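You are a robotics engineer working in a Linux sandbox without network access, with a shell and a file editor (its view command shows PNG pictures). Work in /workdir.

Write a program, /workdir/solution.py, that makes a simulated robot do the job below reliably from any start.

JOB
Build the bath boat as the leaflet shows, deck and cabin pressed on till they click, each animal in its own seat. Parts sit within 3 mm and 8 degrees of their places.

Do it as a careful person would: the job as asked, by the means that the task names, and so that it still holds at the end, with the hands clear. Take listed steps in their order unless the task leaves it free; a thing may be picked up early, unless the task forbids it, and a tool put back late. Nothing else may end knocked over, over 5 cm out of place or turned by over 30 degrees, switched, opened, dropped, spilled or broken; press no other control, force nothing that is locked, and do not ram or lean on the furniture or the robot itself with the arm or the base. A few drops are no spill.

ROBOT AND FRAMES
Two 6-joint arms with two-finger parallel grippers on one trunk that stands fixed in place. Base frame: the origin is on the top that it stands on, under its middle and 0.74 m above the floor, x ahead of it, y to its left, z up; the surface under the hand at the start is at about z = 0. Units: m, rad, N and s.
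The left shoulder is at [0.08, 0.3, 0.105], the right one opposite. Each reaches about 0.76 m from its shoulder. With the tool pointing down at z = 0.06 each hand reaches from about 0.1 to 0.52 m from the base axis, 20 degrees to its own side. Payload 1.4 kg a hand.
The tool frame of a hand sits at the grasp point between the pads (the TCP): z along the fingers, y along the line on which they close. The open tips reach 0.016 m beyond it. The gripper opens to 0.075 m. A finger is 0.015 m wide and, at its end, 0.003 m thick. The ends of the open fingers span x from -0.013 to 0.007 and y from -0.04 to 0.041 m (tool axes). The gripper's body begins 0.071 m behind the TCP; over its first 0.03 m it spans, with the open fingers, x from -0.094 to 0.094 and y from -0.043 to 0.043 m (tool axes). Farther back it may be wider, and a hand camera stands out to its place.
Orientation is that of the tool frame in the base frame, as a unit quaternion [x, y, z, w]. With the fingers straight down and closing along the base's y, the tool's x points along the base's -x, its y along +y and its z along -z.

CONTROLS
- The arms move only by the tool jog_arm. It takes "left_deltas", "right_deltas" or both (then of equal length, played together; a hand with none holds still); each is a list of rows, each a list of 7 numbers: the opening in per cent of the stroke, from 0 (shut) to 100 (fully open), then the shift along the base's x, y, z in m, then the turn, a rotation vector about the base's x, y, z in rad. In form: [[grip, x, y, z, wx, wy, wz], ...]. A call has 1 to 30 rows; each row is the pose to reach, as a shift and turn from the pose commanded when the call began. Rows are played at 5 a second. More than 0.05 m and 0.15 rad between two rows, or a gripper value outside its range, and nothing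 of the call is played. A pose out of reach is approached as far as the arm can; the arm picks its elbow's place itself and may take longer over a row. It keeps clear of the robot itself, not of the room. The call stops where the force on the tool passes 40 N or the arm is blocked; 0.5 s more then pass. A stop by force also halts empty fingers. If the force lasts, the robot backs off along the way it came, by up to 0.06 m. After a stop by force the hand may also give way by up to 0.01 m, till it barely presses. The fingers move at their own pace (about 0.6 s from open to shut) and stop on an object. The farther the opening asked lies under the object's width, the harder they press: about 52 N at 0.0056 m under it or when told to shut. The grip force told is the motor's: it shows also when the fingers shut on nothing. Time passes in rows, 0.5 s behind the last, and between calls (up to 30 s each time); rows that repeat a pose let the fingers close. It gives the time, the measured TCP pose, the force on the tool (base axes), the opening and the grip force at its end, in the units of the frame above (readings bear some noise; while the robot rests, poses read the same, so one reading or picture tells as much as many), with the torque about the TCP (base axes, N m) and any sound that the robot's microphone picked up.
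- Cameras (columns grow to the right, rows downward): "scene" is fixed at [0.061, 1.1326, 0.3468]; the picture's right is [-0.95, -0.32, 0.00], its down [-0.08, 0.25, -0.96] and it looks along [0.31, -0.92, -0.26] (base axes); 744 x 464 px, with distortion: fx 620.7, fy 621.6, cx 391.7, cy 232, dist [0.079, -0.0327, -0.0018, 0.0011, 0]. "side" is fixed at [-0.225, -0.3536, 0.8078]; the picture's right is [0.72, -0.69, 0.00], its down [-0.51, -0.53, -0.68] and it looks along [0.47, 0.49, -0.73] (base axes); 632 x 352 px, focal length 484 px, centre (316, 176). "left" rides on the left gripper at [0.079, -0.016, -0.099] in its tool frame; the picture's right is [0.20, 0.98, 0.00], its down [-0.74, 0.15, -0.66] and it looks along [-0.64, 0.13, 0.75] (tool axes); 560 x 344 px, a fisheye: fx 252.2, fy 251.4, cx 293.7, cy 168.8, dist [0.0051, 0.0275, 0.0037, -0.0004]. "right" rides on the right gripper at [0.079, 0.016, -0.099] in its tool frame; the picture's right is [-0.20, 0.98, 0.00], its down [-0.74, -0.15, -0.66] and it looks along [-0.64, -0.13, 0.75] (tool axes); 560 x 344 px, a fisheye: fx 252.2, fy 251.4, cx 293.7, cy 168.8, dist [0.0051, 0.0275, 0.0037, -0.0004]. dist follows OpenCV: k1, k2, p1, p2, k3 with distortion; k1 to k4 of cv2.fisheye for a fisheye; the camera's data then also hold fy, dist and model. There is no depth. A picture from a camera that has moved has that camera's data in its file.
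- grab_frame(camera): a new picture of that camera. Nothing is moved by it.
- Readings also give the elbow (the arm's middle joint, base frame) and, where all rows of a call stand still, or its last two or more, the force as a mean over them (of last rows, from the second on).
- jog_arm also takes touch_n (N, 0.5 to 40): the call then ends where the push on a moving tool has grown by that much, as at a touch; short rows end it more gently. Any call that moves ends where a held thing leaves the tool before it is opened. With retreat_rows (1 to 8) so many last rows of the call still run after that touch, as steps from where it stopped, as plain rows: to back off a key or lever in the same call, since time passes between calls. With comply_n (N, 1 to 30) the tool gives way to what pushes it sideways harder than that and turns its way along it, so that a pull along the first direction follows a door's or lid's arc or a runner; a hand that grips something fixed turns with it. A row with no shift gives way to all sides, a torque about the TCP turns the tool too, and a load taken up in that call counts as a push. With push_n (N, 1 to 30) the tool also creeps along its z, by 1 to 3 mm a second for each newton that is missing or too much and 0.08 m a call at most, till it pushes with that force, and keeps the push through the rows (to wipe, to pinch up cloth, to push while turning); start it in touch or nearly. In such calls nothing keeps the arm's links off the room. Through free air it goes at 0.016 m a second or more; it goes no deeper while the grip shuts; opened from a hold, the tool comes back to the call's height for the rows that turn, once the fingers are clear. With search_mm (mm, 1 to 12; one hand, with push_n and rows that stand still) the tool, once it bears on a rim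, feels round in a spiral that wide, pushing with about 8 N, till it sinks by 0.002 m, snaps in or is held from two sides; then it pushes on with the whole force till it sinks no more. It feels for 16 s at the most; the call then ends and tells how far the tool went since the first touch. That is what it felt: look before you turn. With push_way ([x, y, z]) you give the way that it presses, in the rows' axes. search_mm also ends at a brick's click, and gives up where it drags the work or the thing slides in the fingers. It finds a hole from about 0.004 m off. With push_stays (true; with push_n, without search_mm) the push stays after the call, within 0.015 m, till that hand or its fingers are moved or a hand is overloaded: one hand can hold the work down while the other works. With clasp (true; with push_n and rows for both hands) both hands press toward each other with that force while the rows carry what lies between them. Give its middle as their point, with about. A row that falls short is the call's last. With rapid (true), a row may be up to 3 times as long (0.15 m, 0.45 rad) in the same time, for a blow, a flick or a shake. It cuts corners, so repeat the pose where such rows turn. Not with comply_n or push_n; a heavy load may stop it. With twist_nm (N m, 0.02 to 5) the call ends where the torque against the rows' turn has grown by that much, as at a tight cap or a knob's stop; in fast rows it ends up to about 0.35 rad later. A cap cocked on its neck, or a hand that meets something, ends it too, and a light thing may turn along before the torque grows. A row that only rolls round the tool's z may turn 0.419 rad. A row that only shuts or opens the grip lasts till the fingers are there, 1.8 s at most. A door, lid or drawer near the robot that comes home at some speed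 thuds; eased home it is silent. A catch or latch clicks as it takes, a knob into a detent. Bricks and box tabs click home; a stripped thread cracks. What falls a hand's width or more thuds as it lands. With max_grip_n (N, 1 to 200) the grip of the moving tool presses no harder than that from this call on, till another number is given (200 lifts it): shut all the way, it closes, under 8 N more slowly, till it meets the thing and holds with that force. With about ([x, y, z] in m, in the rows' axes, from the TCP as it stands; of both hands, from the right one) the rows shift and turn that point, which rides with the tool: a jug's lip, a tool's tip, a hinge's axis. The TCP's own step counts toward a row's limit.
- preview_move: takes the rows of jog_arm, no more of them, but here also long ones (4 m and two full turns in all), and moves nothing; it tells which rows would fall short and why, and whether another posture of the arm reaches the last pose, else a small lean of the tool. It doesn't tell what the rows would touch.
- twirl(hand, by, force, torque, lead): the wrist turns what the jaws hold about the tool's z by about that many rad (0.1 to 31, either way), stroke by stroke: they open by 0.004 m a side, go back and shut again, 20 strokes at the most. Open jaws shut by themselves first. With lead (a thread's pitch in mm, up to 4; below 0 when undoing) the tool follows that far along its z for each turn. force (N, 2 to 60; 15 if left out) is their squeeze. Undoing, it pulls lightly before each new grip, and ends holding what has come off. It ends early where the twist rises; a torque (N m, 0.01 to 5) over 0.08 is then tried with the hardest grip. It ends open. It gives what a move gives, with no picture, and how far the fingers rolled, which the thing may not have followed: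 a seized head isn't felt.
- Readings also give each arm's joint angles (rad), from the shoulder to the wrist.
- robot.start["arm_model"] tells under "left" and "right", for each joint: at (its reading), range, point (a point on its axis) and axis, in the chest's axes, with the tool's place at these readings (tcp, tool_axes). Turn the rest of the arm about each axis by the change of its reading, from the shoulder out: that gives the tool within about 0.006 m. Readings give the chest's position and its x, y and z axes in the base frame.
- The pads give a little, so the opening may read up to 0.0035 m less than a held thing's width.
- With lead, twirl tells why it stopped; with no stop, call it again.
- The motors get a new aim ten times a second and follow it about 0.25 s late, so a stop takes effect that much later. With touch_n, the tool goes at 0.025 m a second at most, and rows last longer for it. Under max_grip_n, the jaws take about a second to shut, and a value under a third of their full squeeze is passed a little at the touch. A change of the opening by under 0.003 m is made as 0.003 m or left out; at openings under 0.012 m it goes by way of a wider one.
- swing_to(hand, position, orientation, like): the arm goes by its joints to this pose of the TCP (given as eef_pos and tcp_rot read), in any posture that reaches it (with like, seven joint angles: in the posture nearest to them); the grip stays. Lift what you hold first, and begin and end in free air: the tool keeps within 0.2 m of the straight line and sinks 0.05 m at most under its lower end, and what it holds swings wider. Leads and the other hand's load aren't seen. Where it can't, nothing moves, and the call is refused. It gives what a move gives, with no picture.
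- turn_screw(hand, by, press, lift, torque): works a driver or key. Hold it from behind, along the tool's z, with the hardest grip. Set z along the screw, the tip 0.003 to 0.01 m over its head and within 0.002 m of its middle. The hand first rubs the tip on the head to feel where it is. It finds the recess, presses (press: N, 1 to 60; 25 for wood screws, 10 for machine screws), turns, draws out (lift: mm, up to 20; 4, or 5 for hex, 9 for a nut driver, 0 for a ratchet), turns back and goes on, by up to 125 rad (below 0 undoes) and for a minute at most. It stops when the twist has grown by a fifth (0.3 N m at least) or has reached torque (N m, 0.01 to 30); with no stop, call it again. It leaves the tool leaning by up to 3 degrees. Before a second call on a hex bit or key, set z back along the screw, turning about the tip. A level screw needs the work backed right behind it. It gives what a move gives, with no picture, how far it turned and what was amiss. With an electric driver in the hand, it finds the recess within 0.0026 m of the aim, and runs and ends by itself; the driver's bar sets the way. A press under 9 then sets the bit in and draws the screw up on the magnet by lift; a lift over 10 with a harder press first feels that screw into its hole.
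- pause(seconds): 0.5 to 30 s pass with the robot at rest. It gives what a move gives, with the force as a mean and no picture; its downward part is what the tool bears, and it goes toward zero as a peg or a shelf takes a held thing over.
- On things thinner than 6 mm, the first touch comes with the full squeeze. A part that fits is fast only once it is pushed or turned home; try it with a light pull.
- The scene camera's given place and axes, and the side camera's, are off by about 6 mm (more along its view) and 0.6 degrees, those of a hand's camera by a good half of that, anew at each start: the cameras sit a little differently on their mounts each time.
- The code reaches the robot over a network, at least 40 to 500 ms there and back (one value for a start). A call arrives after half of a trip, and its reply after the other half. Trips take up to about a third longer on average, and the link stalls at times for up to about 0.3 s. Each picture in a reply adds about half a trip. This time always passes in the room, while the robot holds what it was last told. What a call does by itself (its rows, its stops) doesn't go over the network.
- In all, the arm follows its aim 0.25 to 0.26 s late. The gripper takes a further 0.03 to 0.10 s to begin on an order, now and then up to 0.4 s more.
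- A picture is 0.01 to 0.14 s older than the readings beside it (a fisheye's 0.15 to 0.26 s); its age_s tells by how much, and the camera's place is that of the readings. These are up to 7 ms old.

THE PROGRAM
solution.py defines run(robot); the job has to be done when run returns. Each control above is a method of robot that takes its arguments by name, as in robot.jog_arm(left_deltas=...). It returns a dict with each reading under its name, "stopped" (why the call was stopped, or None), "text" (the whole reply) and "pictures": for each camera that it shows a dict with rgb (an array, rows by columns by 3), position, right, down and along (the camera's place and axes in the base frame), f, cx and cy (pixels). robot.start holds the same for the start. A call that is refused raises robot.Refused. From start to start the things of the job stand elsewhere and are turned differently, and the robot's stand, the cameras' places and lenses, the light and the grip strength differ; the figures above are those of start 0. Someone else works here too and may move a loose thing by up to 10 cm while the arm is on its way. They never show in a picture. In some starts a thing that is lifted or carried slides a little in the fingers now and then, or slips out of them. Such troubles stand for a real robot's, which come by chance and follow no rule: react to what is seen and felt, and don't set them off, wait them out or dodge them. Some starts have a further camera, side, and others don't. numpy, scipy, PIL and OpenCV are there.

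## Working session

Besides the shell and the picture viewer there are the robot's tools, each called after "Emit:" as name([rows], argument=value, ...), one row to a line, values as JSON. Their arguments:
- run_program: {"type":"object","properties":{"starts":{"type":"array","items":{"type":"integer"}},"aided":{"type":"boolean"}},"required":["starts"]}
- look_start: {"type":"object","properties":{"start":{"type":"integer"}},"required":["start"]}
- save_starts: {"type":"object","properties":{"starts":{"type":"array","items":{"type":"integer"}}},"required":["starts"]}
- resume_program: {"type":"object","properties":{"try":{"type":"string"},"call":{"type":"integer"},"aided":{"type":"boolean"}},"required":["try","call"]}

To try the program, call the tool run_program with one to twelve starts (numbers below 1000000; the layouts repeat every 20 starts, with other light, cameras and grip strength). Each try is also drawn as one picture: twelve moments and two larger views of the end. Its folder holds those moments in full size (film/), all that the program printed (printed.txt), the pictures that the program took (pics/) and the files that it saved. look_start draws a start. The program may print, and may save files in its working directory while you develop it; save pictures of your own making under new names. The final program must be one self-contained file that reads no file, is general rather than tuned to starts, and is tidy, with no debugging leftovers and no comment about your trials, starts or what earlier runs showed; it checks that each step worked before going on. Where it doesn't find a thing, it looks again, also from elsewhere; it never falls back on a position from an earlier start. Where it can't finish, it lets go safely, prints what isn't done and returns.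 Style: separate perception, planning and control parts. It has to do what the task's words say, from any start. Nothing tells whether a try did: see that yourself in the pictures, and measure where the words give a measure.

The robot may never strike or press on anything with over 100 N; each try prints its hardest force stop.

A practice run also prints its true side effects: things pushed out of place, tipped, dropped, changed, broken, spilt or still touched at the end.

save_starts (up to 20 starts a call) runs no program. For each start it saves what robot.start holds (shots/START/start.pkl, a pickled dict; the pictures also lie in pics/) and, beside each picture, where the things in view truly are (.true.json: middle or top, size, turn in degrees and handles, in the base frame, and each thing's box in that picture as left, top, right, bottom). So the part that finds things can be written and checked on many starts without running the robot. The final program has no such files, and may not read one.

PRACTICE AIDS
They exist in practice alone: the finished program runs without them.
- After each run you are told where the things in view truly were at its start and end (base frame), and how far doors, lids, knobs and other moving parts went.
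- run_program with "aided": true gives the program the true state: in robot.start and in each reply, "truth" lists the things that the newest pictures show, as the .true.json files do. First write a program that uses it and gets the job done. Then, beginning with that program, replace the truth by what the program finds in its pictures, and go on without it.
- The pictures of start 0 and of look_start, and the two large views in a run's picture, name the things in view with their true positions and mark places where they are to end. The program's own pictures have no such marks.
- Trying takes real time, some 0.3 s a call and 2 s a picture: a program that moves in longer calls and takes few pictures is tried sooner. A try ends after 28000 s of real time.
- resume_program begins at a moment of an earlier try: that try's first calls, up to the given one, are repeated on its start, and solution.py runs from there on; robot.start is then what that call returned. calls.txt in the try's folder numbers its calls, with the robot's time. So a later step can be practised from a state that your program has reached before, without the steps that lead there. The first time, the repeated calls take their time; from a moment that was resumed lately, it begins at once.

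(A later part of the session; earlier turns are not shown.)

```bash
cd /workdir/src; cat 36_world.py
```

```text
# ======================================================================================
# Perception: the world as the cameras show it
# ======================================================================================

MOUNT_DOUBT = spread(3.5, 0.35)  # how far a hand's camera may sit from its given place


def joints_read(sign, angles, position):
    """The joints as read, sharpened by the finer reading of the tool's position."""
    joints = np.delete(angles, 2)
    frames = link_frames(sign, joints)
    moves = joint_twists(sign, frames)[:3]
    gap = position - frames[6, :3, 3]
    return joints + moves.T @ np.linalg.solve(moves @ moves.T + 0.02 * np.eye(3), gap)


def table_colour(view):
    """The bluest of the pale colours that cover much of the work zone."""
    pixels = np.stack(np.meshgrid(np.arange(0, view.width, 5), np.arange(0, view.height, 5)), -1)
    colours = cv2.blur(view.rgb, (5, 5))[::5, ::5]
    ground = ground_points(view, view.rays(pixels) @ view.pose[:3, :3].T, 0)
    colours = colours[view.shows(pixels) & in_work_zone(ground) & (colours.mean(-1) > 45)]
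    tints = colour_features(colours / 128)[:, :2]
    blueness = tints[:, 1] - tints[:, 0]
    company = cKDTree(tints).query_ball_point(tints, 0.006, return_length=True) * (blueness < 0.2)
    tint = tints[np.argmax(np.where(company > 0.25 * company.max(), blueness, -1))]
    for _ in range(8):
        alike = norm(tints - tint) < 0.012
        tint = tints[alike].mean(0)
    return colours[alike].mean(0) / colours[alike].mean() * np.percentile(colours[alike].mean(1), 60)


class Camera(Node):
    def __init__(self, belief, picture, arm=None):
        seen_from = View(picture).pose
        if arm is None:
            super().__init__(belief, None, seen_from, spread(8, 0.7))
        else:
            self.mount = invert(ideal_tool(arm.sign, arm.joints)) @ seen_from
            super().__init__(belief, arm, self.mount, MOUNT_DOUBT)
        self.white, self.pictures, self.view = None, 0, None

    def doubt_at(self, point):
        """How far off a thing at this point may seem, from the doubt about the camera alone."""
        return self.belief.doubt(lever(np.eye(3), point - self.frame[:3, 3]) @ self.jacobian())

    def develop(self, picture):
        self.view = view = View(picture)
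        if self.parent is not None:
            arm = self.parent
            joints = ideal_joints(arm.sign, view.pose @ invert(self.mount))
            if np.all(np.abs(joints - arm.joints) < 0.1):
                arm.read(joints, arm.drive)
        view.pose = self.frame
        if self.white is None:
            self.white = table_colour(view)
        view.colour = view.rgb / self.white
        self.pictures += 1
        return view


class Thing(Node):
    """A part: loose on the table, held by an arm, or sitting on another part."""

    def __init__(self, belief, design):
        super().__init__(belief, None, np.eye(4), spread(0, 0))
        self.design, self.name, self.mesh = design, design.name, design.mesh
        self.found = False
        self.touched = False  # whether a hand, or what it holds, may be moving it
        self.stray = 0.0  # how far from its last place it is sought lying anyhow, if it is lost
        self.dislike = dict.fromkeys(SIDES, 0.0)  # for each arm and grasp, how badly it and its like have done
        self.taken_from = np.eye(4)  # where it was last picked up
        self.denials = 0  # how many pictures in a row have spoken against it
        self.repeats = 0  # how many pictures have shown it sitting in the fingers as it does now
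        self.forget_turns()

    def forget_turns(self):
        self.turn_votes = np.zeros(12 // (self.design.turns or 12))
        self.turn_views = np.zeros((1, 3))  # whence its turns were compared, scaled by sharpness

    def rename_turn(self, turn):
        """Take it that the thing is turned about its own upright axis from where it was believed."""
        self.local, self.turn_views = self.local @ turn, self.turn_views @ turn[:3, :3]

    @property
    def root(self):
        return self.parent.root if isinstance(self.parent, Thing) else self

    @property
    def loose(self):
        return self.found and self.parent is None

    @property
    def held(self):
        return isinstance(self.parent, ArmModel)

    @property
    def seated(self):
        return isinstance(self.parent, Thing)

    @property
    def upright(self):
        return self.frame[2, 2] > 0.97

    @property
    def rest(self):
        """The steady way to lie on the table that is most like the way in which it lies, or last lay."""
        frame = self.taken_from if self.held else self.frame
        return self.mesh.rests[np.argmax(self.mesh.rests[:, 2, :3] @ frame[2, :3])]

    @property
    def bottom(self):
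        return carry(self.frame, self.mesh.corners)[:, 2].min()

    @property
    def perched(self):
        """Whether it lies loose on another part."""
        return self.loose and self.bottom > 3 * MM

    @property
    def footprint(self):
        points = carry(self.frame, self.mesh.corners)
        return points[points[:, 2] < points[:, 2].min() + 3 * MM, :2]

    def play(self, millimetres, degrees):
        """The covariance of a chance movement, which keeps an upright thing on the table."""
        if self.held:
            arm = lever(self.parent.frame[:3, :3], self.frame[:3, 3] - self.parent.frame[:3, 3])
            return arm @ spread(millimetres * np.array([1, 0.1, 1]), degrees * np.array([0.3, 1.5, 0.3])) @ arm.T
        if self.loose and not self.touched and self.frame[2, 2] > 0.999 and abs(self.frame[2, 3]) < 1 * MM:
            return spread((millimetres, millimetres, 0), (0, 0, degrees))
        return spread(millimetres, degrees)

    def lay(self, millimetres, degrees):
        """Take it that the thing has come to rest upright on the table."""
        self.hand_to(None, 0)
        kept = np.eye(len(self.belief.cov))[self.span] * np.array([[1, 1, 0, 0, 0, 1]]).T
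        self.belief.restate(self.span, kept, lying(millimetres, degrees))
        self.local = pose(rot_z(heading(self.local)), self.local[:3, 3] * [1, 1, 0])
        self.touched = False

    def lose(self):
        self.hand_to(None, 0)
        self.found, self.touched, self.stray = False, False, 0.14


@dataclasses.dataclass(eq=False)
class Guess:
    """Something that has been sighted, but not often or well enough to be relied on."""

    mesh: Mesh
    frame: np.ndarray
    evidence: float = 0.0
    best: float = 0.0


@functools.lru_cache(4)
def joined(members):
    """One mesh for several parts, given as pairs of a mesh and its flattened pose in the first."""
    def moved(kind):
        return [placed(solid, np.reshape(at, (4, 4))[:3, :3], np.reshape(at, (4, 4))[:3, 3] / MM)
                for mesh, at in members for solid in getattr(mesh, kind)]
    return members[0][0] if len(members) == 1 else Mesh(moved("solids"), moved("vague"))


class World:
    """The arms, the cameras and the things, kept up to date from readings and pictures."""

    def __init__(self, start):
        self.belief = Belief()
        self.arms = {side: ArmModel(self.belief, side, self.joints_in(start, side), start[side + "_width"])
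                     for side in SIDES}
        self.cameras = {name: Camera(self.belief, picture, self.arms.get(name))
                        for name, picture in start["pictures"].items()}
        self.parts = {design.name: Thing(self.belief, design) for design in STEPS}
        self.leaflet = Thing(self.belief, LEAFLET)
        self.table, self.guesses = TableMap(), []
        self.leaflet_views, self.recent = [], []  # the latest backdrops, while something is sought

    @staticmethod
    def joints_in(reply, side):
        return joints_read(SIDES[side], reply[side + "_joint angles"], reply[side + "_eef_pos"])

    def read(self, reply, commands):
        for side, arm in self.arms.items():
            joints = self.joints_in(reply, side)
            arm.read(joints, np.clip((commands[side] - joints) / 0.005, -1, 1))
            arm.width = reply[side + "_width"]

    def other(self, arm):
        return next(other for other in self.arms.values() if other is not arm)

    @property
    def things(self):
        return [thing for thing in (self.leaflet, *self.parts.values()) if thing.root.found]

    @property
    def missing(self):
        return [part for part in self.parts.values() if not part.found]

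    def before_wall(self, points):
        """How far points lie on this side of the wall behind the leaflet."""
        if not self.leaflet.found:
            return np.ones(points.shape[:-1])
        return WALL_GAP - (points - self.leaflet.frame[:3, 3]) @ rot_z(heading(self.leaflet.frame))[:, 0]

    def may_hold_parts(self, points):
        return in_work_zone(points) & (self.before_wall(points) > -0.02)

    def group(self, root):
        return [root] + [part for part in self.parts.values() if part.root is root and part is not root]

    def whole_mesh(self, root):
        """The mesh of a part together with all that sits on it."""
        back = invert(root.frame)
        return joined(tuple((part.mesh, tuple((back @ part.frame).round(3).ravel() + 0.0))
                            for part in self.group(root)))

    def bodies(self, without=()):
        """Every known body as a mesh with its frame; leaving out an arm leaves out its fingers."""
        bodies = [(thing.mesh, thing.frame) for thing in self.things if thing not in without]
        for arm in self.arms.values():
            bodies += [*zip(LINKS, arm.links), (PALM, arm.frame)]
            bodies += [(mesh, arm.frame @ shift(y=sign * arm.width / 2))
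                       for mesh, sign in zip(FINGERS, BOTH) if arm not in without]
        return bodies + [(POST, np.eye(4))]

    def observe(self, name, picture):
        """Take in a picture. Returns the fit of each thing that it bears out."""
        look = Look(self, self.cameras[name], picture)
        self._forget_a_little(look.camera)
        if look.camera.pictures <= 8 and name in SIDES and self.arms[name].held is None:
            look.calibrate_mount()
        if not self.leaflet.found or sum(camera.pictures for camera in self.cameras.values()) < 10:
            self._find_leaflet(look.view)
        else:
            self.leaflet_views = []
        look.track()
        if self.missing:
            look.search()
        if not self.missing:
            self.recent = []
        self.guesses = [guess for guess in self.guesses if guess.evidence > 0 and self.missing]
        return look

    def _find_leaflet(self, view):
        """Place the leaflet by the latest views together: one alone often shows too little of it."""
        leaflet = self.leaflet
        self.leaflet_views = self.leaflet_views[-8:] + [Backdrop(view, self.bodies([leaflet]))]
        frame = find_leaflet(self.leaflet_views, leaflet.frame if leaflet.found else None)
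        if frame is not None:
            leaflet.put(None, frame, lying(20, 4))
            leaflet.found = True

    def _forget_a_little(self, camera):
        """Keep the belief open to correction, most of all while it rests on few pictures."""
        share = 0.015 + 0.15 / camera.pictures
        if camera.parent is not None:
            span = camera.parent.span
            self.belief.cov[span, span] += np.diag(share * ArmModel.DOUBT) ** 2
        for part in self.parts.values():
            if part.loose:
                part.loosen(part.play(0.15 + 3 * share, 0.1 + 3 * share))


def seat_of(world, part):
    return world.parts[part.design.base].frame @ shift(*np.array(part.design.seat) * MM)


class Look:
    """The work on one picture."""

    def __init__(self, world, camera, picture):
        self.world, self.camera, self.belief = world, camera, world.belief
        self.view = camera.develop(picture)
        self.fits = {}  # the things that the picture bears out
        self.denied = []  # the things that should show well, and don't
        self.rough = {}  # where things roughly show, in the camera's frame

    def calibrate_mount(self):
        """Find how a hand's camera sits, from the empty fingers that it shows."""
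        arm = self.camera.parent
        jacobian = Node.jacobian_against(arm, self.camera)
        others, mesh, prior = self.world.bodies([arm]), gripper_mesh(round(arm.width, 4)), self.belief.doubt(jacobian)
        fit = Fit(self.view, others, mesh, arm.frame, prior)
        moves = [np.eye(4)] + [align(self.view, others, [(mesh, arm.frame)], prior + MOUNT_DOUBT) for _ in range(3)]
        rival = max((Fit(self.view, others, mesh, arm.frame, prior + MOUNT_DOUBT, move @ arm.frame, (9, 6, 4, 3, 2))
                     for move in moves), key=lambda fit: fit.support)
        if rival.support > max(fit.support + 0.06, 0.35):
            note("mount", round(fit.support, 2), round(rival.support, 2), show6(rival.step))
            self.camera.loosen(MOUNT_DOUBT)
            fit = rival
        if fit.support > 0.35:
            self._update(jacobian, fit)

    def track(self):
        """Fit every known thing in view; give up those that are plainly no longer there."""
        world = self.world
        sizes = {thing: self._size(thing) for thing in world.things}
        seen = sorted((thing for thing in sizes if sizes[thing] > 70),
                      key=lambda thing: (thing is world.leaflet, -sizes[thing]))
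        self._align([thing for thing in seen if thing.root.loose and thing is not world.leaflet][:6])
        for root in dict.fromkeys(thing.root for thing in seen):
            members = [thing for thing in seen if thing.root is root]
            if self._follow(members[0]) or root is not world.leaflet and self._recover(root, members[0]):
                root.denials = 0
                for thing in members[1:]:
                    thing.denials = 0 if self._follow(thing) else thing.denials + (thing in self.denied)
            elif root.loose and not root.touched and root.denials > 2:
                root.lose()

    def _align(self, things):
        """If the camera's own pose is in doubt, first find roughly where all things show."""
        if len(things) > 1:
            first, prior = things[0], self._prior(things[0])
            if blur(self.view, first.mesh, first.frame, prior)[1] > 2:
                move = align(self.view, self.world.bodies(things),
                             [(thing.mesh, thing.frame) for thing in things], prior)
                self.rough = {thing: invert(self.view.pose) @ move @ thing.frame for thing in things}

    def _size(self, thing):
        _, _, shown, size = sighting(self.view, self.world.bodies([thing]), thing.mesh, thing.frame)
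        return size * (shown[:INNER_POINTS].mean() > 0.15)

    def _prior(self, thing):
        return self.belief.doubt(thing.jacobian_against(self.camera))

    def _update(self, jacobian, fit, weight=1.0):
        self.belief.update(jacobian, *(weight * term for term in fit.measurement()))
        self.view.pose = self.camera.frame

    def _follow(self, thing):
        """Fit a thing where it is believed to be."""
        others = self.world.bodies([thing])
        guess = self.view.pose @ self.rough[thing] if thing in self.rough else None
        fit = Fit(self.view, others, thing.mesh, thing.frame, self._prior(thing), guess)
        if guess is not None and not fit.good:
            fit = Fit(self.view, others, thing.mesh, thing.frame, fit.prior)
        if thing.root.held or thing.root.touched:
            fit = self._allow_for_shift(thing, fit)
        if fit.size > 250 and fit.fill > 0.1 and fit.shown > 0.5:
            fit = self._compare_turns(thing, fit)
        if fit.good:
            same_view = thing.parent is not None and thing.parent is self.camera.parent
            thing.repeats = (thing.repeats + 1) * same_view
            self._update(thing.jacobian_against(self.camera), fit, max(thing.repeats, 1) ** -2.0)
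            self.fits[thing] = fit
        elif fit.plain:
            self.denied.append(thing)
        return fit.good

    def _allow_for_shift(self, thing, fit):
        """Loosen a thing that is being handled if the picture says that it has shifted."""
        root = thing.root
        if any(other.root is root for other in self.fits):
            return fit
        play = root.play(2.5, min(4, 0.25 / root.mesh.radius))
        arm = lever(np.eye(3), thing.frame[:3, 3] - root.frame[:3, 3])
        wide = Fit(self.view, fit.others, thing.mesh, thing.frame, fit.prior + arm @ play @ arm.T,
                   fit.frame, (6, 3, 2))
        odds = wide.evidence(wide.prior) - wide.evidence(fit.prior)
        odds > 2 and note("shift", thing.name, round(odds, 1), round(fit.support, 2), round(wide.support, 2), show6(wide.step))
        if not wide.good or wide.support < fit.support - 0.02 or odds < (8 if root.held else 2):
            return fit
        root.loosen(play)
        root.repeats = 0
        return wide

    def _compare_turns(self, thing, fit):
        """A small part's outline says little about the way it faces: let its paints decide."""
        eye = unit(carry(invert(thing.frame), self.view.pose[:3, 3])) * fit.scale
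        if (thing.design.turns == ROUND or thing.mesh.radius > 0.05
                or np.max(thing.turn_views @ eye) > 0.85 * fit.scale ** 2):
            return fit
        axis = np.r_[0, 0, 0, thing.frame[:3, 2]]
        doubt = thing.play(1.5, 0) + np.outer(axis, axis) * (12 * DEG) ** 2
        turns = pose(rot_z(np.arange(len(thing.turn_votes)) * 30 * DEG))
        rivals = [Fit(self.view, fit.others, thing.mesh, frame, fit.prior + doubt, frame, (3, 2))
                  for frame in fit.frame @ turns]
        scores = np.array([rival.painted() + 0.5 * fit.size * rival.support for rival in rivals])
        thing.turn_votes += (scores - scores.max()) / (fit.size + 500)
        thing.turn_views = np.r_[thing.turn_views, [eye]]
        best = np.argmax(thing.turn_votes + 0.005 * np.eye(len(turns))[0])
        if best == 0 or not rivals[best].good:
            return fit
        note("turn", thing.name, best, thing.turn_votes.round(3))
        thing.rename_turn(turns[best])
        thing.turn_votes = np.roll(thing.turn_votes, -best)
        thing.loosen(doubt)
        return Fit(self.view, fit.others, thing.mesh, thing.frame, self._prior(thing), rivals[best].frame)

    def _recover(self, root, largest):
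        """Fit a thing, with all that sits on it, that has shifted a little."""
        play = root.play(6, min(12, 0.5 / root.mesh.radius))
        others, mesh = self.world.bodies(self.world.group(root)), self.world.whole_mesh(root)
        fit = Fit(self.view, others, mesh, root.frame, self._prior(root) + play)
        if not fit.good or fit.shown < 0.3 or fit.support < 0.35:
            if largest in self.denied and (fit.plain or largest is root):
                root.denials += 1 + (fit.size > 2000) + 2 * (fit.fill < 0)
            return False
        note("recovered", root.name, show6(fit.step))
        root.loosen(play)
        root.repeats = 0
        self._update(root.jacobian_against(self.camera), fit)
        self.fits[largest] = fit
        self.denied = [thing for thing in self.denied if thing is not largest]
        return True

    def search(self):
        """Look for the missing parts, and believe in those that have been sighted well enough."""
        world = self.world
        bodies, unsighted = world.bodies(), list(world.guesses)
        for fit in self._finds(bodies):
            part = next((part for part in world.missing if world.whole_mesh(part) is fit.mesh), None)
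            fallen = part is not None and part.stray > 0
            guess, needed = self._note(fit, 0.015 if fallen else 0.045), 2.2 if fallen or fit.mesh.mirrors else 1.2
            unsighted = [other for other in unsighted if other is not guess]
            if part and self.camera.parent and guess.evidence > needed and fit.weight > 0.5:
                self._adopt(part, fit)
                world.guesses.remove(guess)
        for guess in unsighted:
            _, _, shown, size = sighting(self.view, bodies, guess.mesh, guess.frame)
            guess.evidence -= (shown.mean() > 0.8) * min(size / 500, 1)

    def _finds(self, bodies):
        """Yield fits of what the known bodies don't account for."""
        world, backdrop = self.world, Backdrop(self.view, bodies)
        world.table.take_in(backdrop)
        fallen = [part for part in world.missing if part.stray]
        if len(fallen) < len(world.missing):
            meshes = [world.whole_mesh(part) for part in world.parts.values() if part.parent is None and part not in fallen]
            yield from Search(backdrop, world.may_hold_parts, self.camera.doubt_at).finds(dict.fromkeys(meshes))
        if fallen:
            parts = [part for part in world.parts.values() if part.root.loose]
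            supports = [(part.mesh, part.frame) for part in parts]
            world.recent = world.recent[-3:] + [Backdrop(self.view, world.bodies(parts))]
            world.recent[-1].add(supports, bare=False)
        for part in fallen:
            part.stray += 0.01
            seats = [seat_of(world, part) for base in parts if base.name == part.design.base]
            yield from FallenSearch(world.recent, Relief(supports), seats, lambda points: world.may_hold_parts(points)
                                    & (norm((points - part.frame[:3, 3])[..., :2]) < part.stray + part.mesh.radius),
                                    self.camera.doubt_at).finds([world.whole_mesh(part)])

    def _note(self, fit, reach):
        """Add a sighting to the guess that it agrees with, or to a new one."""
        def apart(guess):
            return norm(carry(guess.frame - fit.frame, fit.mesh.middle)) + (guess.mesh is not fit.mesh)

        guess = min(self.world.guesses, key=apart, default=None)
        if guess is None or apart(guess) > reach:
            guess = Guess(fit.mesh, fit.frame)
            self.world.guesses.append(guess)
        guess.evidence += fit.weight
        if fit.weight >= guess.best:
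            guess.frame, guess.best = fit.frame, fit.weight
        return guess

    def _adopt(self, thing, fit):
        """Bring a newly found thing into the belief."""
        seen = unrolled(thing.mesh, fit.frame) if thing.design.rolls else fit.frame
        upright = not thing.stray or standing(seen)
        frame = pose(rot_z(heading(seen)), seen[:3, 3] * [1, 1, 0]) if upright else seen
        thing.put(None, frame, lying(30, 20) if upright else spread((10, 10, 2.5), 8))
        thing.found, thing.denials = True, 0
        thing.forget_turns()
        self.fits[thing] = Fit(self.view, self.world.bodies(self.world.group(thing)), fit.mesh, frame,
                               self._prior(thing), seen, (3, 2))
        self._update(thing.jacobian_against(self.camera), self.fits[thing])
```

```bash
cd /workdir; cat src/44_hops.py
```

```text
# ======================================================================================
# Planning: how a part gets to its seat
# ======================================================================================

LIFT = 0.012  # how far a part is raised from the table, or stays above its entry, in transit
STANDOFF = 0.012  # how far from a part the fingertips wait
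HOP_COST = 2.0


def seat_error(world, part):
    """The step from a part's seat to the part, in the seat's axes, its symmetry allowed for."""
    local, turns = invert(seat_of(world, part)) @ part.frame, part.design.turns
    yaw = wrap(heading(local) * turns) / turns if turns else 0
    return difference(local, pose(rot_z(heading(local) - yaw)))


def sits_well(world, part):
    """Whether a part is at its seat, as far as it can be told."""
    error = seat_error(world, part)
    doubt = np.diag(world.belief.doubt(part.jacobian_against(part.parent)))
    return (norm(error[:3]) < 2.2 * MM + math.sqrt(doubt[:3].max()) / 2
            and norm(error[3:] * [1, 1, 1.25]) < 5 * DEG + math.sqrt(doubt[3:].max()))


def raised(frames, height):
    return shift(z=height) @ frames


def backed(tools, distance):
    return pose(tools[..., :3, :3], tools[..., :3, 3] - tools[..., :3, 2] * np.asarray(distance)[..., None])


def strain(joints, balks=()):
    """How awkward postures are, the more so near one that an arm balked at; infinite out of bounds."""
    room = np.minimum(joints - SAFE_LOW, SAFE_HIGH - joints)
    cost = np.sum(np.maximum(1 - room / [0.3, 0.3, 0.35, 0.1, 0.4, 0.3], 0) ** 2, -1)
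    cost += 0.05 * joints[..., 5] ** 2 + 0.3 * (joints[..., 4] - np.pi / 2) ** 2
    cost += sum(4 * np.exp(-(norm((joints - balk) * JOINT_PACE) / 0.08) ** 2) for balk in balks)
    return np.where(np.all(room > 0, -1), cost, np.inf)


class Station:
    """A place where a part is picked up or put down, and what each grasp would cost there.

    It may also be a stack of places at which the part lies in the same way.
    """

    def __init__(self, world, part, frame, lift=LIFT, slack=PICK_SLACK, care=1.0):
        self.world, self.part, self.frame = world, part, frame
        self.lift, self.slack, self.care = lift, slack, care
        self.grasps = grasps_of(part.design)
        self.usable = self.grasps.clear_table(frame.reshape(-1, 4, 4)[0])
        self.gone, self.added = world.group(part), []  # things to think away, and bodies to think there

    def postures(self, arm, chosen):
        """The joints at the grasp, at the lift and at the standoff."""
        tools = self.frame[..., None, :, :] @ self.grasps.tools[chosen]
        standoffs = self.grasps.depths[chosen] + 2 * STANDOFF
        return arm.joints_for(np.array([tools, raised(tools, self.lift), backed(tools, standoffs)]))

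    def reach_costs(self, arm, chosen):
        upward = (self.frame[..., None, 2:3, :3] @ self.grasps.tools[chosen, :3, 2:3])[..., 0, 0]
        costs = strain(self.postures(arm, chosen), arm.balks).max(0) + 2.5 * self.care * (1 + upward)
        return np.where(self.usable[chosen], costs, np.inf)

    def bare_costs(self):
        """The cost of every grasp for the better arm, were nothing in the way."""
        return np.min([self.reach_costs(arm, slice(None)) for arm in self.world.arms.values()], 0)

    def costs(self, arm, chosen=None):
        """The cost of every grasp, or of the chosen ones, with all that stands around."""
        costs = np.full(len(self.grasps.tools), np.inf)
        chosen = np.flatnonzero(self.usable) if chosen is None else chosen
        costs[chosen] = self.reach_costs(arm, chosen)
        for width in np.unique(self.grasps.widths[np.isfinite(costs)]):
            same = np.flatnonzero(np.isfinite(costs) & (self.grasps.widths == width))
            shut, wide = (self._room(arm, min(width + slack, STROKE)) for slack in (-1 * MM, self.slack))
            grasp, lift, standoff = self.postures(arm, same)
            gaps = np.ones(len(same))
            for room, postures in ((wide, grasp), (shut, grasp), (wide, standoff), (shut, lift)):
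                left = gaps > TIGHT
                gaps[left] = np.minimum(gaps[left], room.clearance(postures[left]))
            costs[same] += np.where(gaps > TIGHT, 0.75 * (AMPLE / np.clip(gaps, TIGHT, AMPLE) - 1) ** 1.5, np.inf)
        return costs

    def least_cost(self):
        return min(np.min(self.costs(arm) + self.grasps.costs) for arm in self.world.arms.values())

    def _room(self, arm, width):
        room = Room(self.world, arm, width, without=[*self.gone, *self.world.arms.values()])
        room.bodies += self.added
        return room


def seat_station(world, part):
    station = Station(world, part, seat_of(world, part), part.design.entry * MM + 2 * LIFT, RELEASE_SLACK,
                      care=6.0 if part.design.clicks else 2.0)
    station.usable &= [station.grasps.pinch_of(k).seats for k in range(len(station.usable))]
    return station


@dataclasses.dataclass
class Hop:
    """One pick and place. The two grasps differ by a turn of the part that changes nothing."""

    part: Thing
    arm: ArmModel
    pick: int
    place: int
    site: np.ndarray  # where the part is put on the table, or None for its seat
    cost: float


def cheapest(hops):
    return min((hop for hop in hops if hop is not None and np.isfinite(hop.cost)), key=lambda hop: hop.cost, default=None)


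def best_hop(part, arm, pick_costs, place_costs, site=None):
    grasps = grasps_of(part.design)
    totals = pick_costs + grasps.shared(place_costs) + grasps.costs
    pick = np.argmin(totals)
    place = np.argmin(np.where(grasps.families == grasps.families[pick], place_costs, np.inf))
    return Hop(part, arm, pick, place, site, totals[pick])


def free_sites(world, part, rest, spacing=0.025):
    """Poses on the table, lying as in `rest`, that leave room around a part, and how cramped each is."""
    x, y = np.meshgrid(np.arange(-0.1, 0.7, spacing), np.arange(-0.7, 0.7, spacing))
    spots = np.c_[x.ravel(), y.ravel(), np.zeros(x.size)]
    spots = spots[world.table.surely_inside(spots, world.things) > 0.01]
    turns = np.arange(0, 360 // (part.design.turns or 360) if rest[2, 2] > 0.97 else 360, 15) * DEG
    sites = pose(rot_z(turns), spots[:, None]).reshape(-1, 4, 4) @ rest
    probes = load_probes(part.mesh)[:, :3]
    outline = probes[np.unique((carry(rest, probes)[:, :2] / 0.016).round() + 0.0, axis=0, return_index=True)[1]]
    points = carry(sites, outline)[..., :2]
    gaps = world.table.surely_inside(points, world.things).min(1) + 0.055
    room = np.full(len(sites), 0.07)
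    bodies = [(thing.mesh, thing.frame, thing.root.name in ("hull", "leaflet"))
              for thing in world.things if thing.root is not part]
    bodies += [(LINKS[0], arm.links[0], False) for arm in world.arms.values()] + [(POST, np.eye(4), True)]
    for tall in (False, True):
        taken = np.concatenate([carry(frame, load_probes(mesh)[:, :3]) for mesh, frame, kind in bodies if kind == tall])
        left = gaps > 0.022
        apart = cKDTree(taken[taken[:, 2] < 0.15, :2]).query(points[left], distance_upper_bound=0.12)[0].min(1)
        gaps[left], room[left] = np.minimum(gaps[left], apart), np.minimum(room[left], apart / (1 + 0.6 * tall))
    return sites[gaps > 0.022], 3 * (1 - room[gaps > 0.022] / 0.07) ** 2


def kindred(grasps, costs, most=30):
    """The grasps of the families that cost least, and of a sample of the others."""
    order = np.argsort(costs + grasps.costs)[:np.isfinite(costs).sum()]
    families = list(dict.fromkeys(grasps.families[order]))
    families = families[:most // 2] + families[most // 2::max(2 * len(families) // most, 1)]
    return np.flatnonzero(np.isin(grasps.families, families))


def pick_costs(world, part):
    """For each arm, what each grasp costs as the part stands; in a hand, only its grasp counts."""
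    if not part.held:
        station = Station(world, part, raised(part.frame, 0 if part.perched else -part.bottom))
        return {arm: station.costs(arm) + part.dislike[arm.side] for arm in world.arms.values()}
    gaps = grasps_of(part.design).gaps_from(invert(part.local))
    return {arm: np.where((gaps == gaps.min()) & (arm is part.parent), 0, np.inf) for arm in world.arms.values()}


def plan_hop(world, part):
    """The next hop on the cheapest way to a part's seat, straight or by way of the table."""
    grasps, arms = grasps_of(part.design), world.arms.values()
    picks = pick_costs(world, part)
    seats = {arm: seat_station(world, part).costs(arm) + part.dislike[arm.side] for arm in arms}
    straight = cheapest(best_hop(part, arm, picks[arm], seats[arm]) for arm in arms)
    picking, seating = (min(np.min(costs[arm] + grasps.costs) for arm in arms) for costs in (picks, seats))
    if straight and straight.cost <= picking + seating + HOP_COST or picking + seating == np.inf:
        return straight
    roundabout = np.where(grasps.clear_table(np.eye(4)), seating + 3 * HOP_COST, np.inf)
    onward = {arm: np.minimum(seats[arm], roundabout) for arm in arms}
    rests = [np.eye(4)] + [part.rest] * bool(part.rest[2, 2] < 0.97)
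    return cheapest([straight] + [hop_to_table(world, part, rest, picks, onward) for rest in rests])


def hop_to_table(world, part, rest, picks, onward):
    """The best hop to a site, given what each arm's grasps cost before it and after it."""
    sites, crowding = free_sites(world, part, rest)
    if len(sites) == 0:
        return None
    stations = Station(world, part, sites)
    grasps, barred = stations.grasps, stations.grasps.shared(np.where(stations.usable, 0, np.inf))
    ends = [{arm: (costs, kindred(grasps, costs + barred)) for arm, costs in end.items()} for end in (picks, onward)]
    hopes, best = HOP_COST + crowding + sum(hopes_at(stations, end) for end in ends), None
    for _ in range(30):
        k = np.argmin(hopes)
        if hopes[k] >= (best.cost - 0.3 if best else np.inf):
            break
        station = Station(world, part, sites[k])
        there, further = (cheapest(best_hop(part, arm, costs, station.costs(arm, chosen), sites[k])
                                   for arm, (costs, chosen) in end.items()) for end in ends)
        if there and further:
            there.cost += further.cost + HOP_COST + crowding[k]
            best = cheapest([best, there])
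        hopes += np.exp(-norm(difference(sites, sites[k]) * [30, 30, 30, 2, 2, 2]))
        hopes[k] = np.inf
    return best


def hopes_at(stations, end):
    """For a stack of sites, the least that a hop between each and one end can cost."""
    grasps, hopes = stations.grasps, np.full(len(stations.frame), np.inf)
    for arm, (costs, chosen) in end.items():
        for family in np.unique(grasps.families[chosen]):
            members = np.flatnonzero(grasps.families == family)
            usable = members[stations.usable[members]]
            here = stations.reach_costs(arm, usable).min(1, initial=np.inf)
            hopes = np.minimum(hopes, here + np.min(costs[members] + grasps.costs[members]))
    return hopes


def plan_clearing(world, part):
    """A hop that takes a part to where there is room for it."""
    anyhow = dict.fromkeys(world.arms.values(), np.zeros(len(grasps_of(part.design).tools)))
    return hop_to_table(world, part, part.rest, pick_costs(world, part), anyhow)


def boxed_in(world, part):
    """Whether the growing boat will make a loose part much harder to pick up than it is now."""
    hull, earlier = world.parts["hull"], STEPS[1:STEPS.index(part.design)]
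    near = 0.1 if Station(world, part, part.frame).bare_costs().min() < 0.6 else 0.25
    if hull.mesh.distance(carry(invert(hull.frame), part.frame[:3, 3])) > near:
        return False
    later = Station(world, part, part.frame)
    later.gone += [world.parts[design.name] for design in earlier]
    later.added += [(design.mesh, hull.frame @ nominal_frame(design), 0) for design in earlier]
    return later.least_cost() > Station(world, part, part.frame).least_cost() + HOP_COST


def hindrances(world, part):
    """The loose parts near a part or its seat, the nearest first."""
    places = np.array([part.frame[:3, 3], seat_of(world, part)[:3, 3]])
    gaps = {other: other.mesh.distance(carry(invert(other.frame), places)).min()
            for other in world.parts.values() if other.loose and other.design.base and other is not part}
    return sorted((other for other in gaps if gaps[other] < 0.1), key=gaps.get)


def nominal_frame(design):
    """Where a part belongs, in the hull's frame."""
    if design.base is None:
        return np.eye(4)
    base = next(other for other in STEPS if other.name == design.base)
    return nominal_frame(base) @ shift(*np.array(design.seat) * MM)


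def obstruction(world, part, berths):
    """How much harder the hull makes it to pick up a part, for each of a stack of hull poses."""
    grasps, probes = grasps_of(part.design), np.r_[PALM_PROBES, camera_probes(0), finger_probes(0.04)[::8]]
    costs = Station(world, part, part.frame).bare_costs() + grasps.costs
    order = np.argsort(costs)[:np.isfinite(costs).sum()]
    extra = np.full(len(berths), 15.0)
    for k in order[np.unique((np.linspace(0, 1, 25) ** 2 * len(order) * 0.99).astype(int))[:len(order)]]:
        points = carry(part.frame @ grasps.tools[k], probes[:, :3])
        low = points[:, 2] < max(0.06, points[:, 2].min() + 1 * MM)
        gaps = gaps_to(world.parts["hull"].mesh, berths, points[low], probes[low, 3])
        extra = np.minimum(extra, costs[k] - costs[order[0]] + np.interp(gaps, (3 * MM, 15 * MM), (15, 0)))
    return extra


def build_costs(world, berths):
    """Roughly what it would cost to build the boat, for each of a stack of hull poses."""
    total = np.zeros(len(berths))
    towers = [(POST, np.eye(4))] + [(SHOULDER_SPACE, arm.links[0]) for arm in world.arms.values()]
    towers += [(LEAFLET.mesh, world.leaflet.frame)] * world.leaflet.found
    for part in world.parts.values():
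        if part.loose and part.design.base:
            grasps, seats = grasps_of(part.design), berths @ nominal_frame(part.design)
            pinch, lean, depth, way = grasps.kinds.T
            plain = np.flatnonzero((grasps.costs < 0.45) & np.isin(lean, (-30, 0, 30)) & (way % 45 == 0)
                                   & (depth == [grasps.pinches[int(k)].depths[0] for k in pinch]))
            picks = {arm: np.full(len(grasps.costs), np.inf) for arm in world.arms.values()}
            for arm, costs in picks.items():
                costs[plain] = Station(world, part, part.frame).reach_costs(arm, plain)
            station = Station(world, part, seats, care=6.0 if part.design.clicks else 2.0)
            straight = hopes_at(station, {arm: (costs, plain) for arm, costs in picks.items()})
            seating = hopes_at(station, {arm: (np.zeros(len(costs)), plain) for arm, costs in picks.items()})
            picking = min(3, *(costs.min() for costs in picks.values()))
            total += np.minimum(np.minimum(straight, picking + HOP_COST + seating), 15)
            total += obstruction(world, part, berths)
            apart = world.parts["hull"].mesh.distance(carry(invert(berths), part.frame[None, :3, 3]))[:, 0]
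            total += HOP_COST * np.clip(2 - (apart - part.mesh.radius / 2) / 0.03, 0, 1)
            for mesh, frame in towers:
                total += 40 * (0.14 - gaps_to(mesh, frame, seats[:, None, :3, 3] + 0.06 * UP, 0, 0.14))
    return total


def plan_berth(world, hull):
    """A hop that takes the hull to where the boat is clearly easier to build, or None."""
    grasps, picks = grasps_of(hull.design), pick_costs(world, hull)
    sites, crowding = free_sites(world, hull, np.eye(4))
    if len(sites) == 0:
        return None
    end = {arm: (costs, kindred(grasps, costs)) for arm, costs in picks.items()}
    moving = hopes_at(Station(world, hull, sites), end) + crowding
    fair = RANDOM.permutation(np.flatnonzero(np.isfinite(moving)))[:900]
    totals = build_costs(world, np.r_[hull.frame[None], sites[fair]])
    staying, totals = np.inf if hull.held else totals[0], totals[1:] + moving[fair]
    note("berth", round(staying, 1), len(fair), np.sort(totals)[:3].round(1))
    for k in fair[np.argsort(totals)[:min(20, np.sum(totals < staying - 2 * HOP_COST))]]:
        station = Station(world, hull, sites[k])
        hop = cheapest(best_hop(hull, arm, costs, station.costs(arm, chosen), sites[k]) for arm, (costs, chosen) in end.items())
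        if hop:
            return hop
    return None
```

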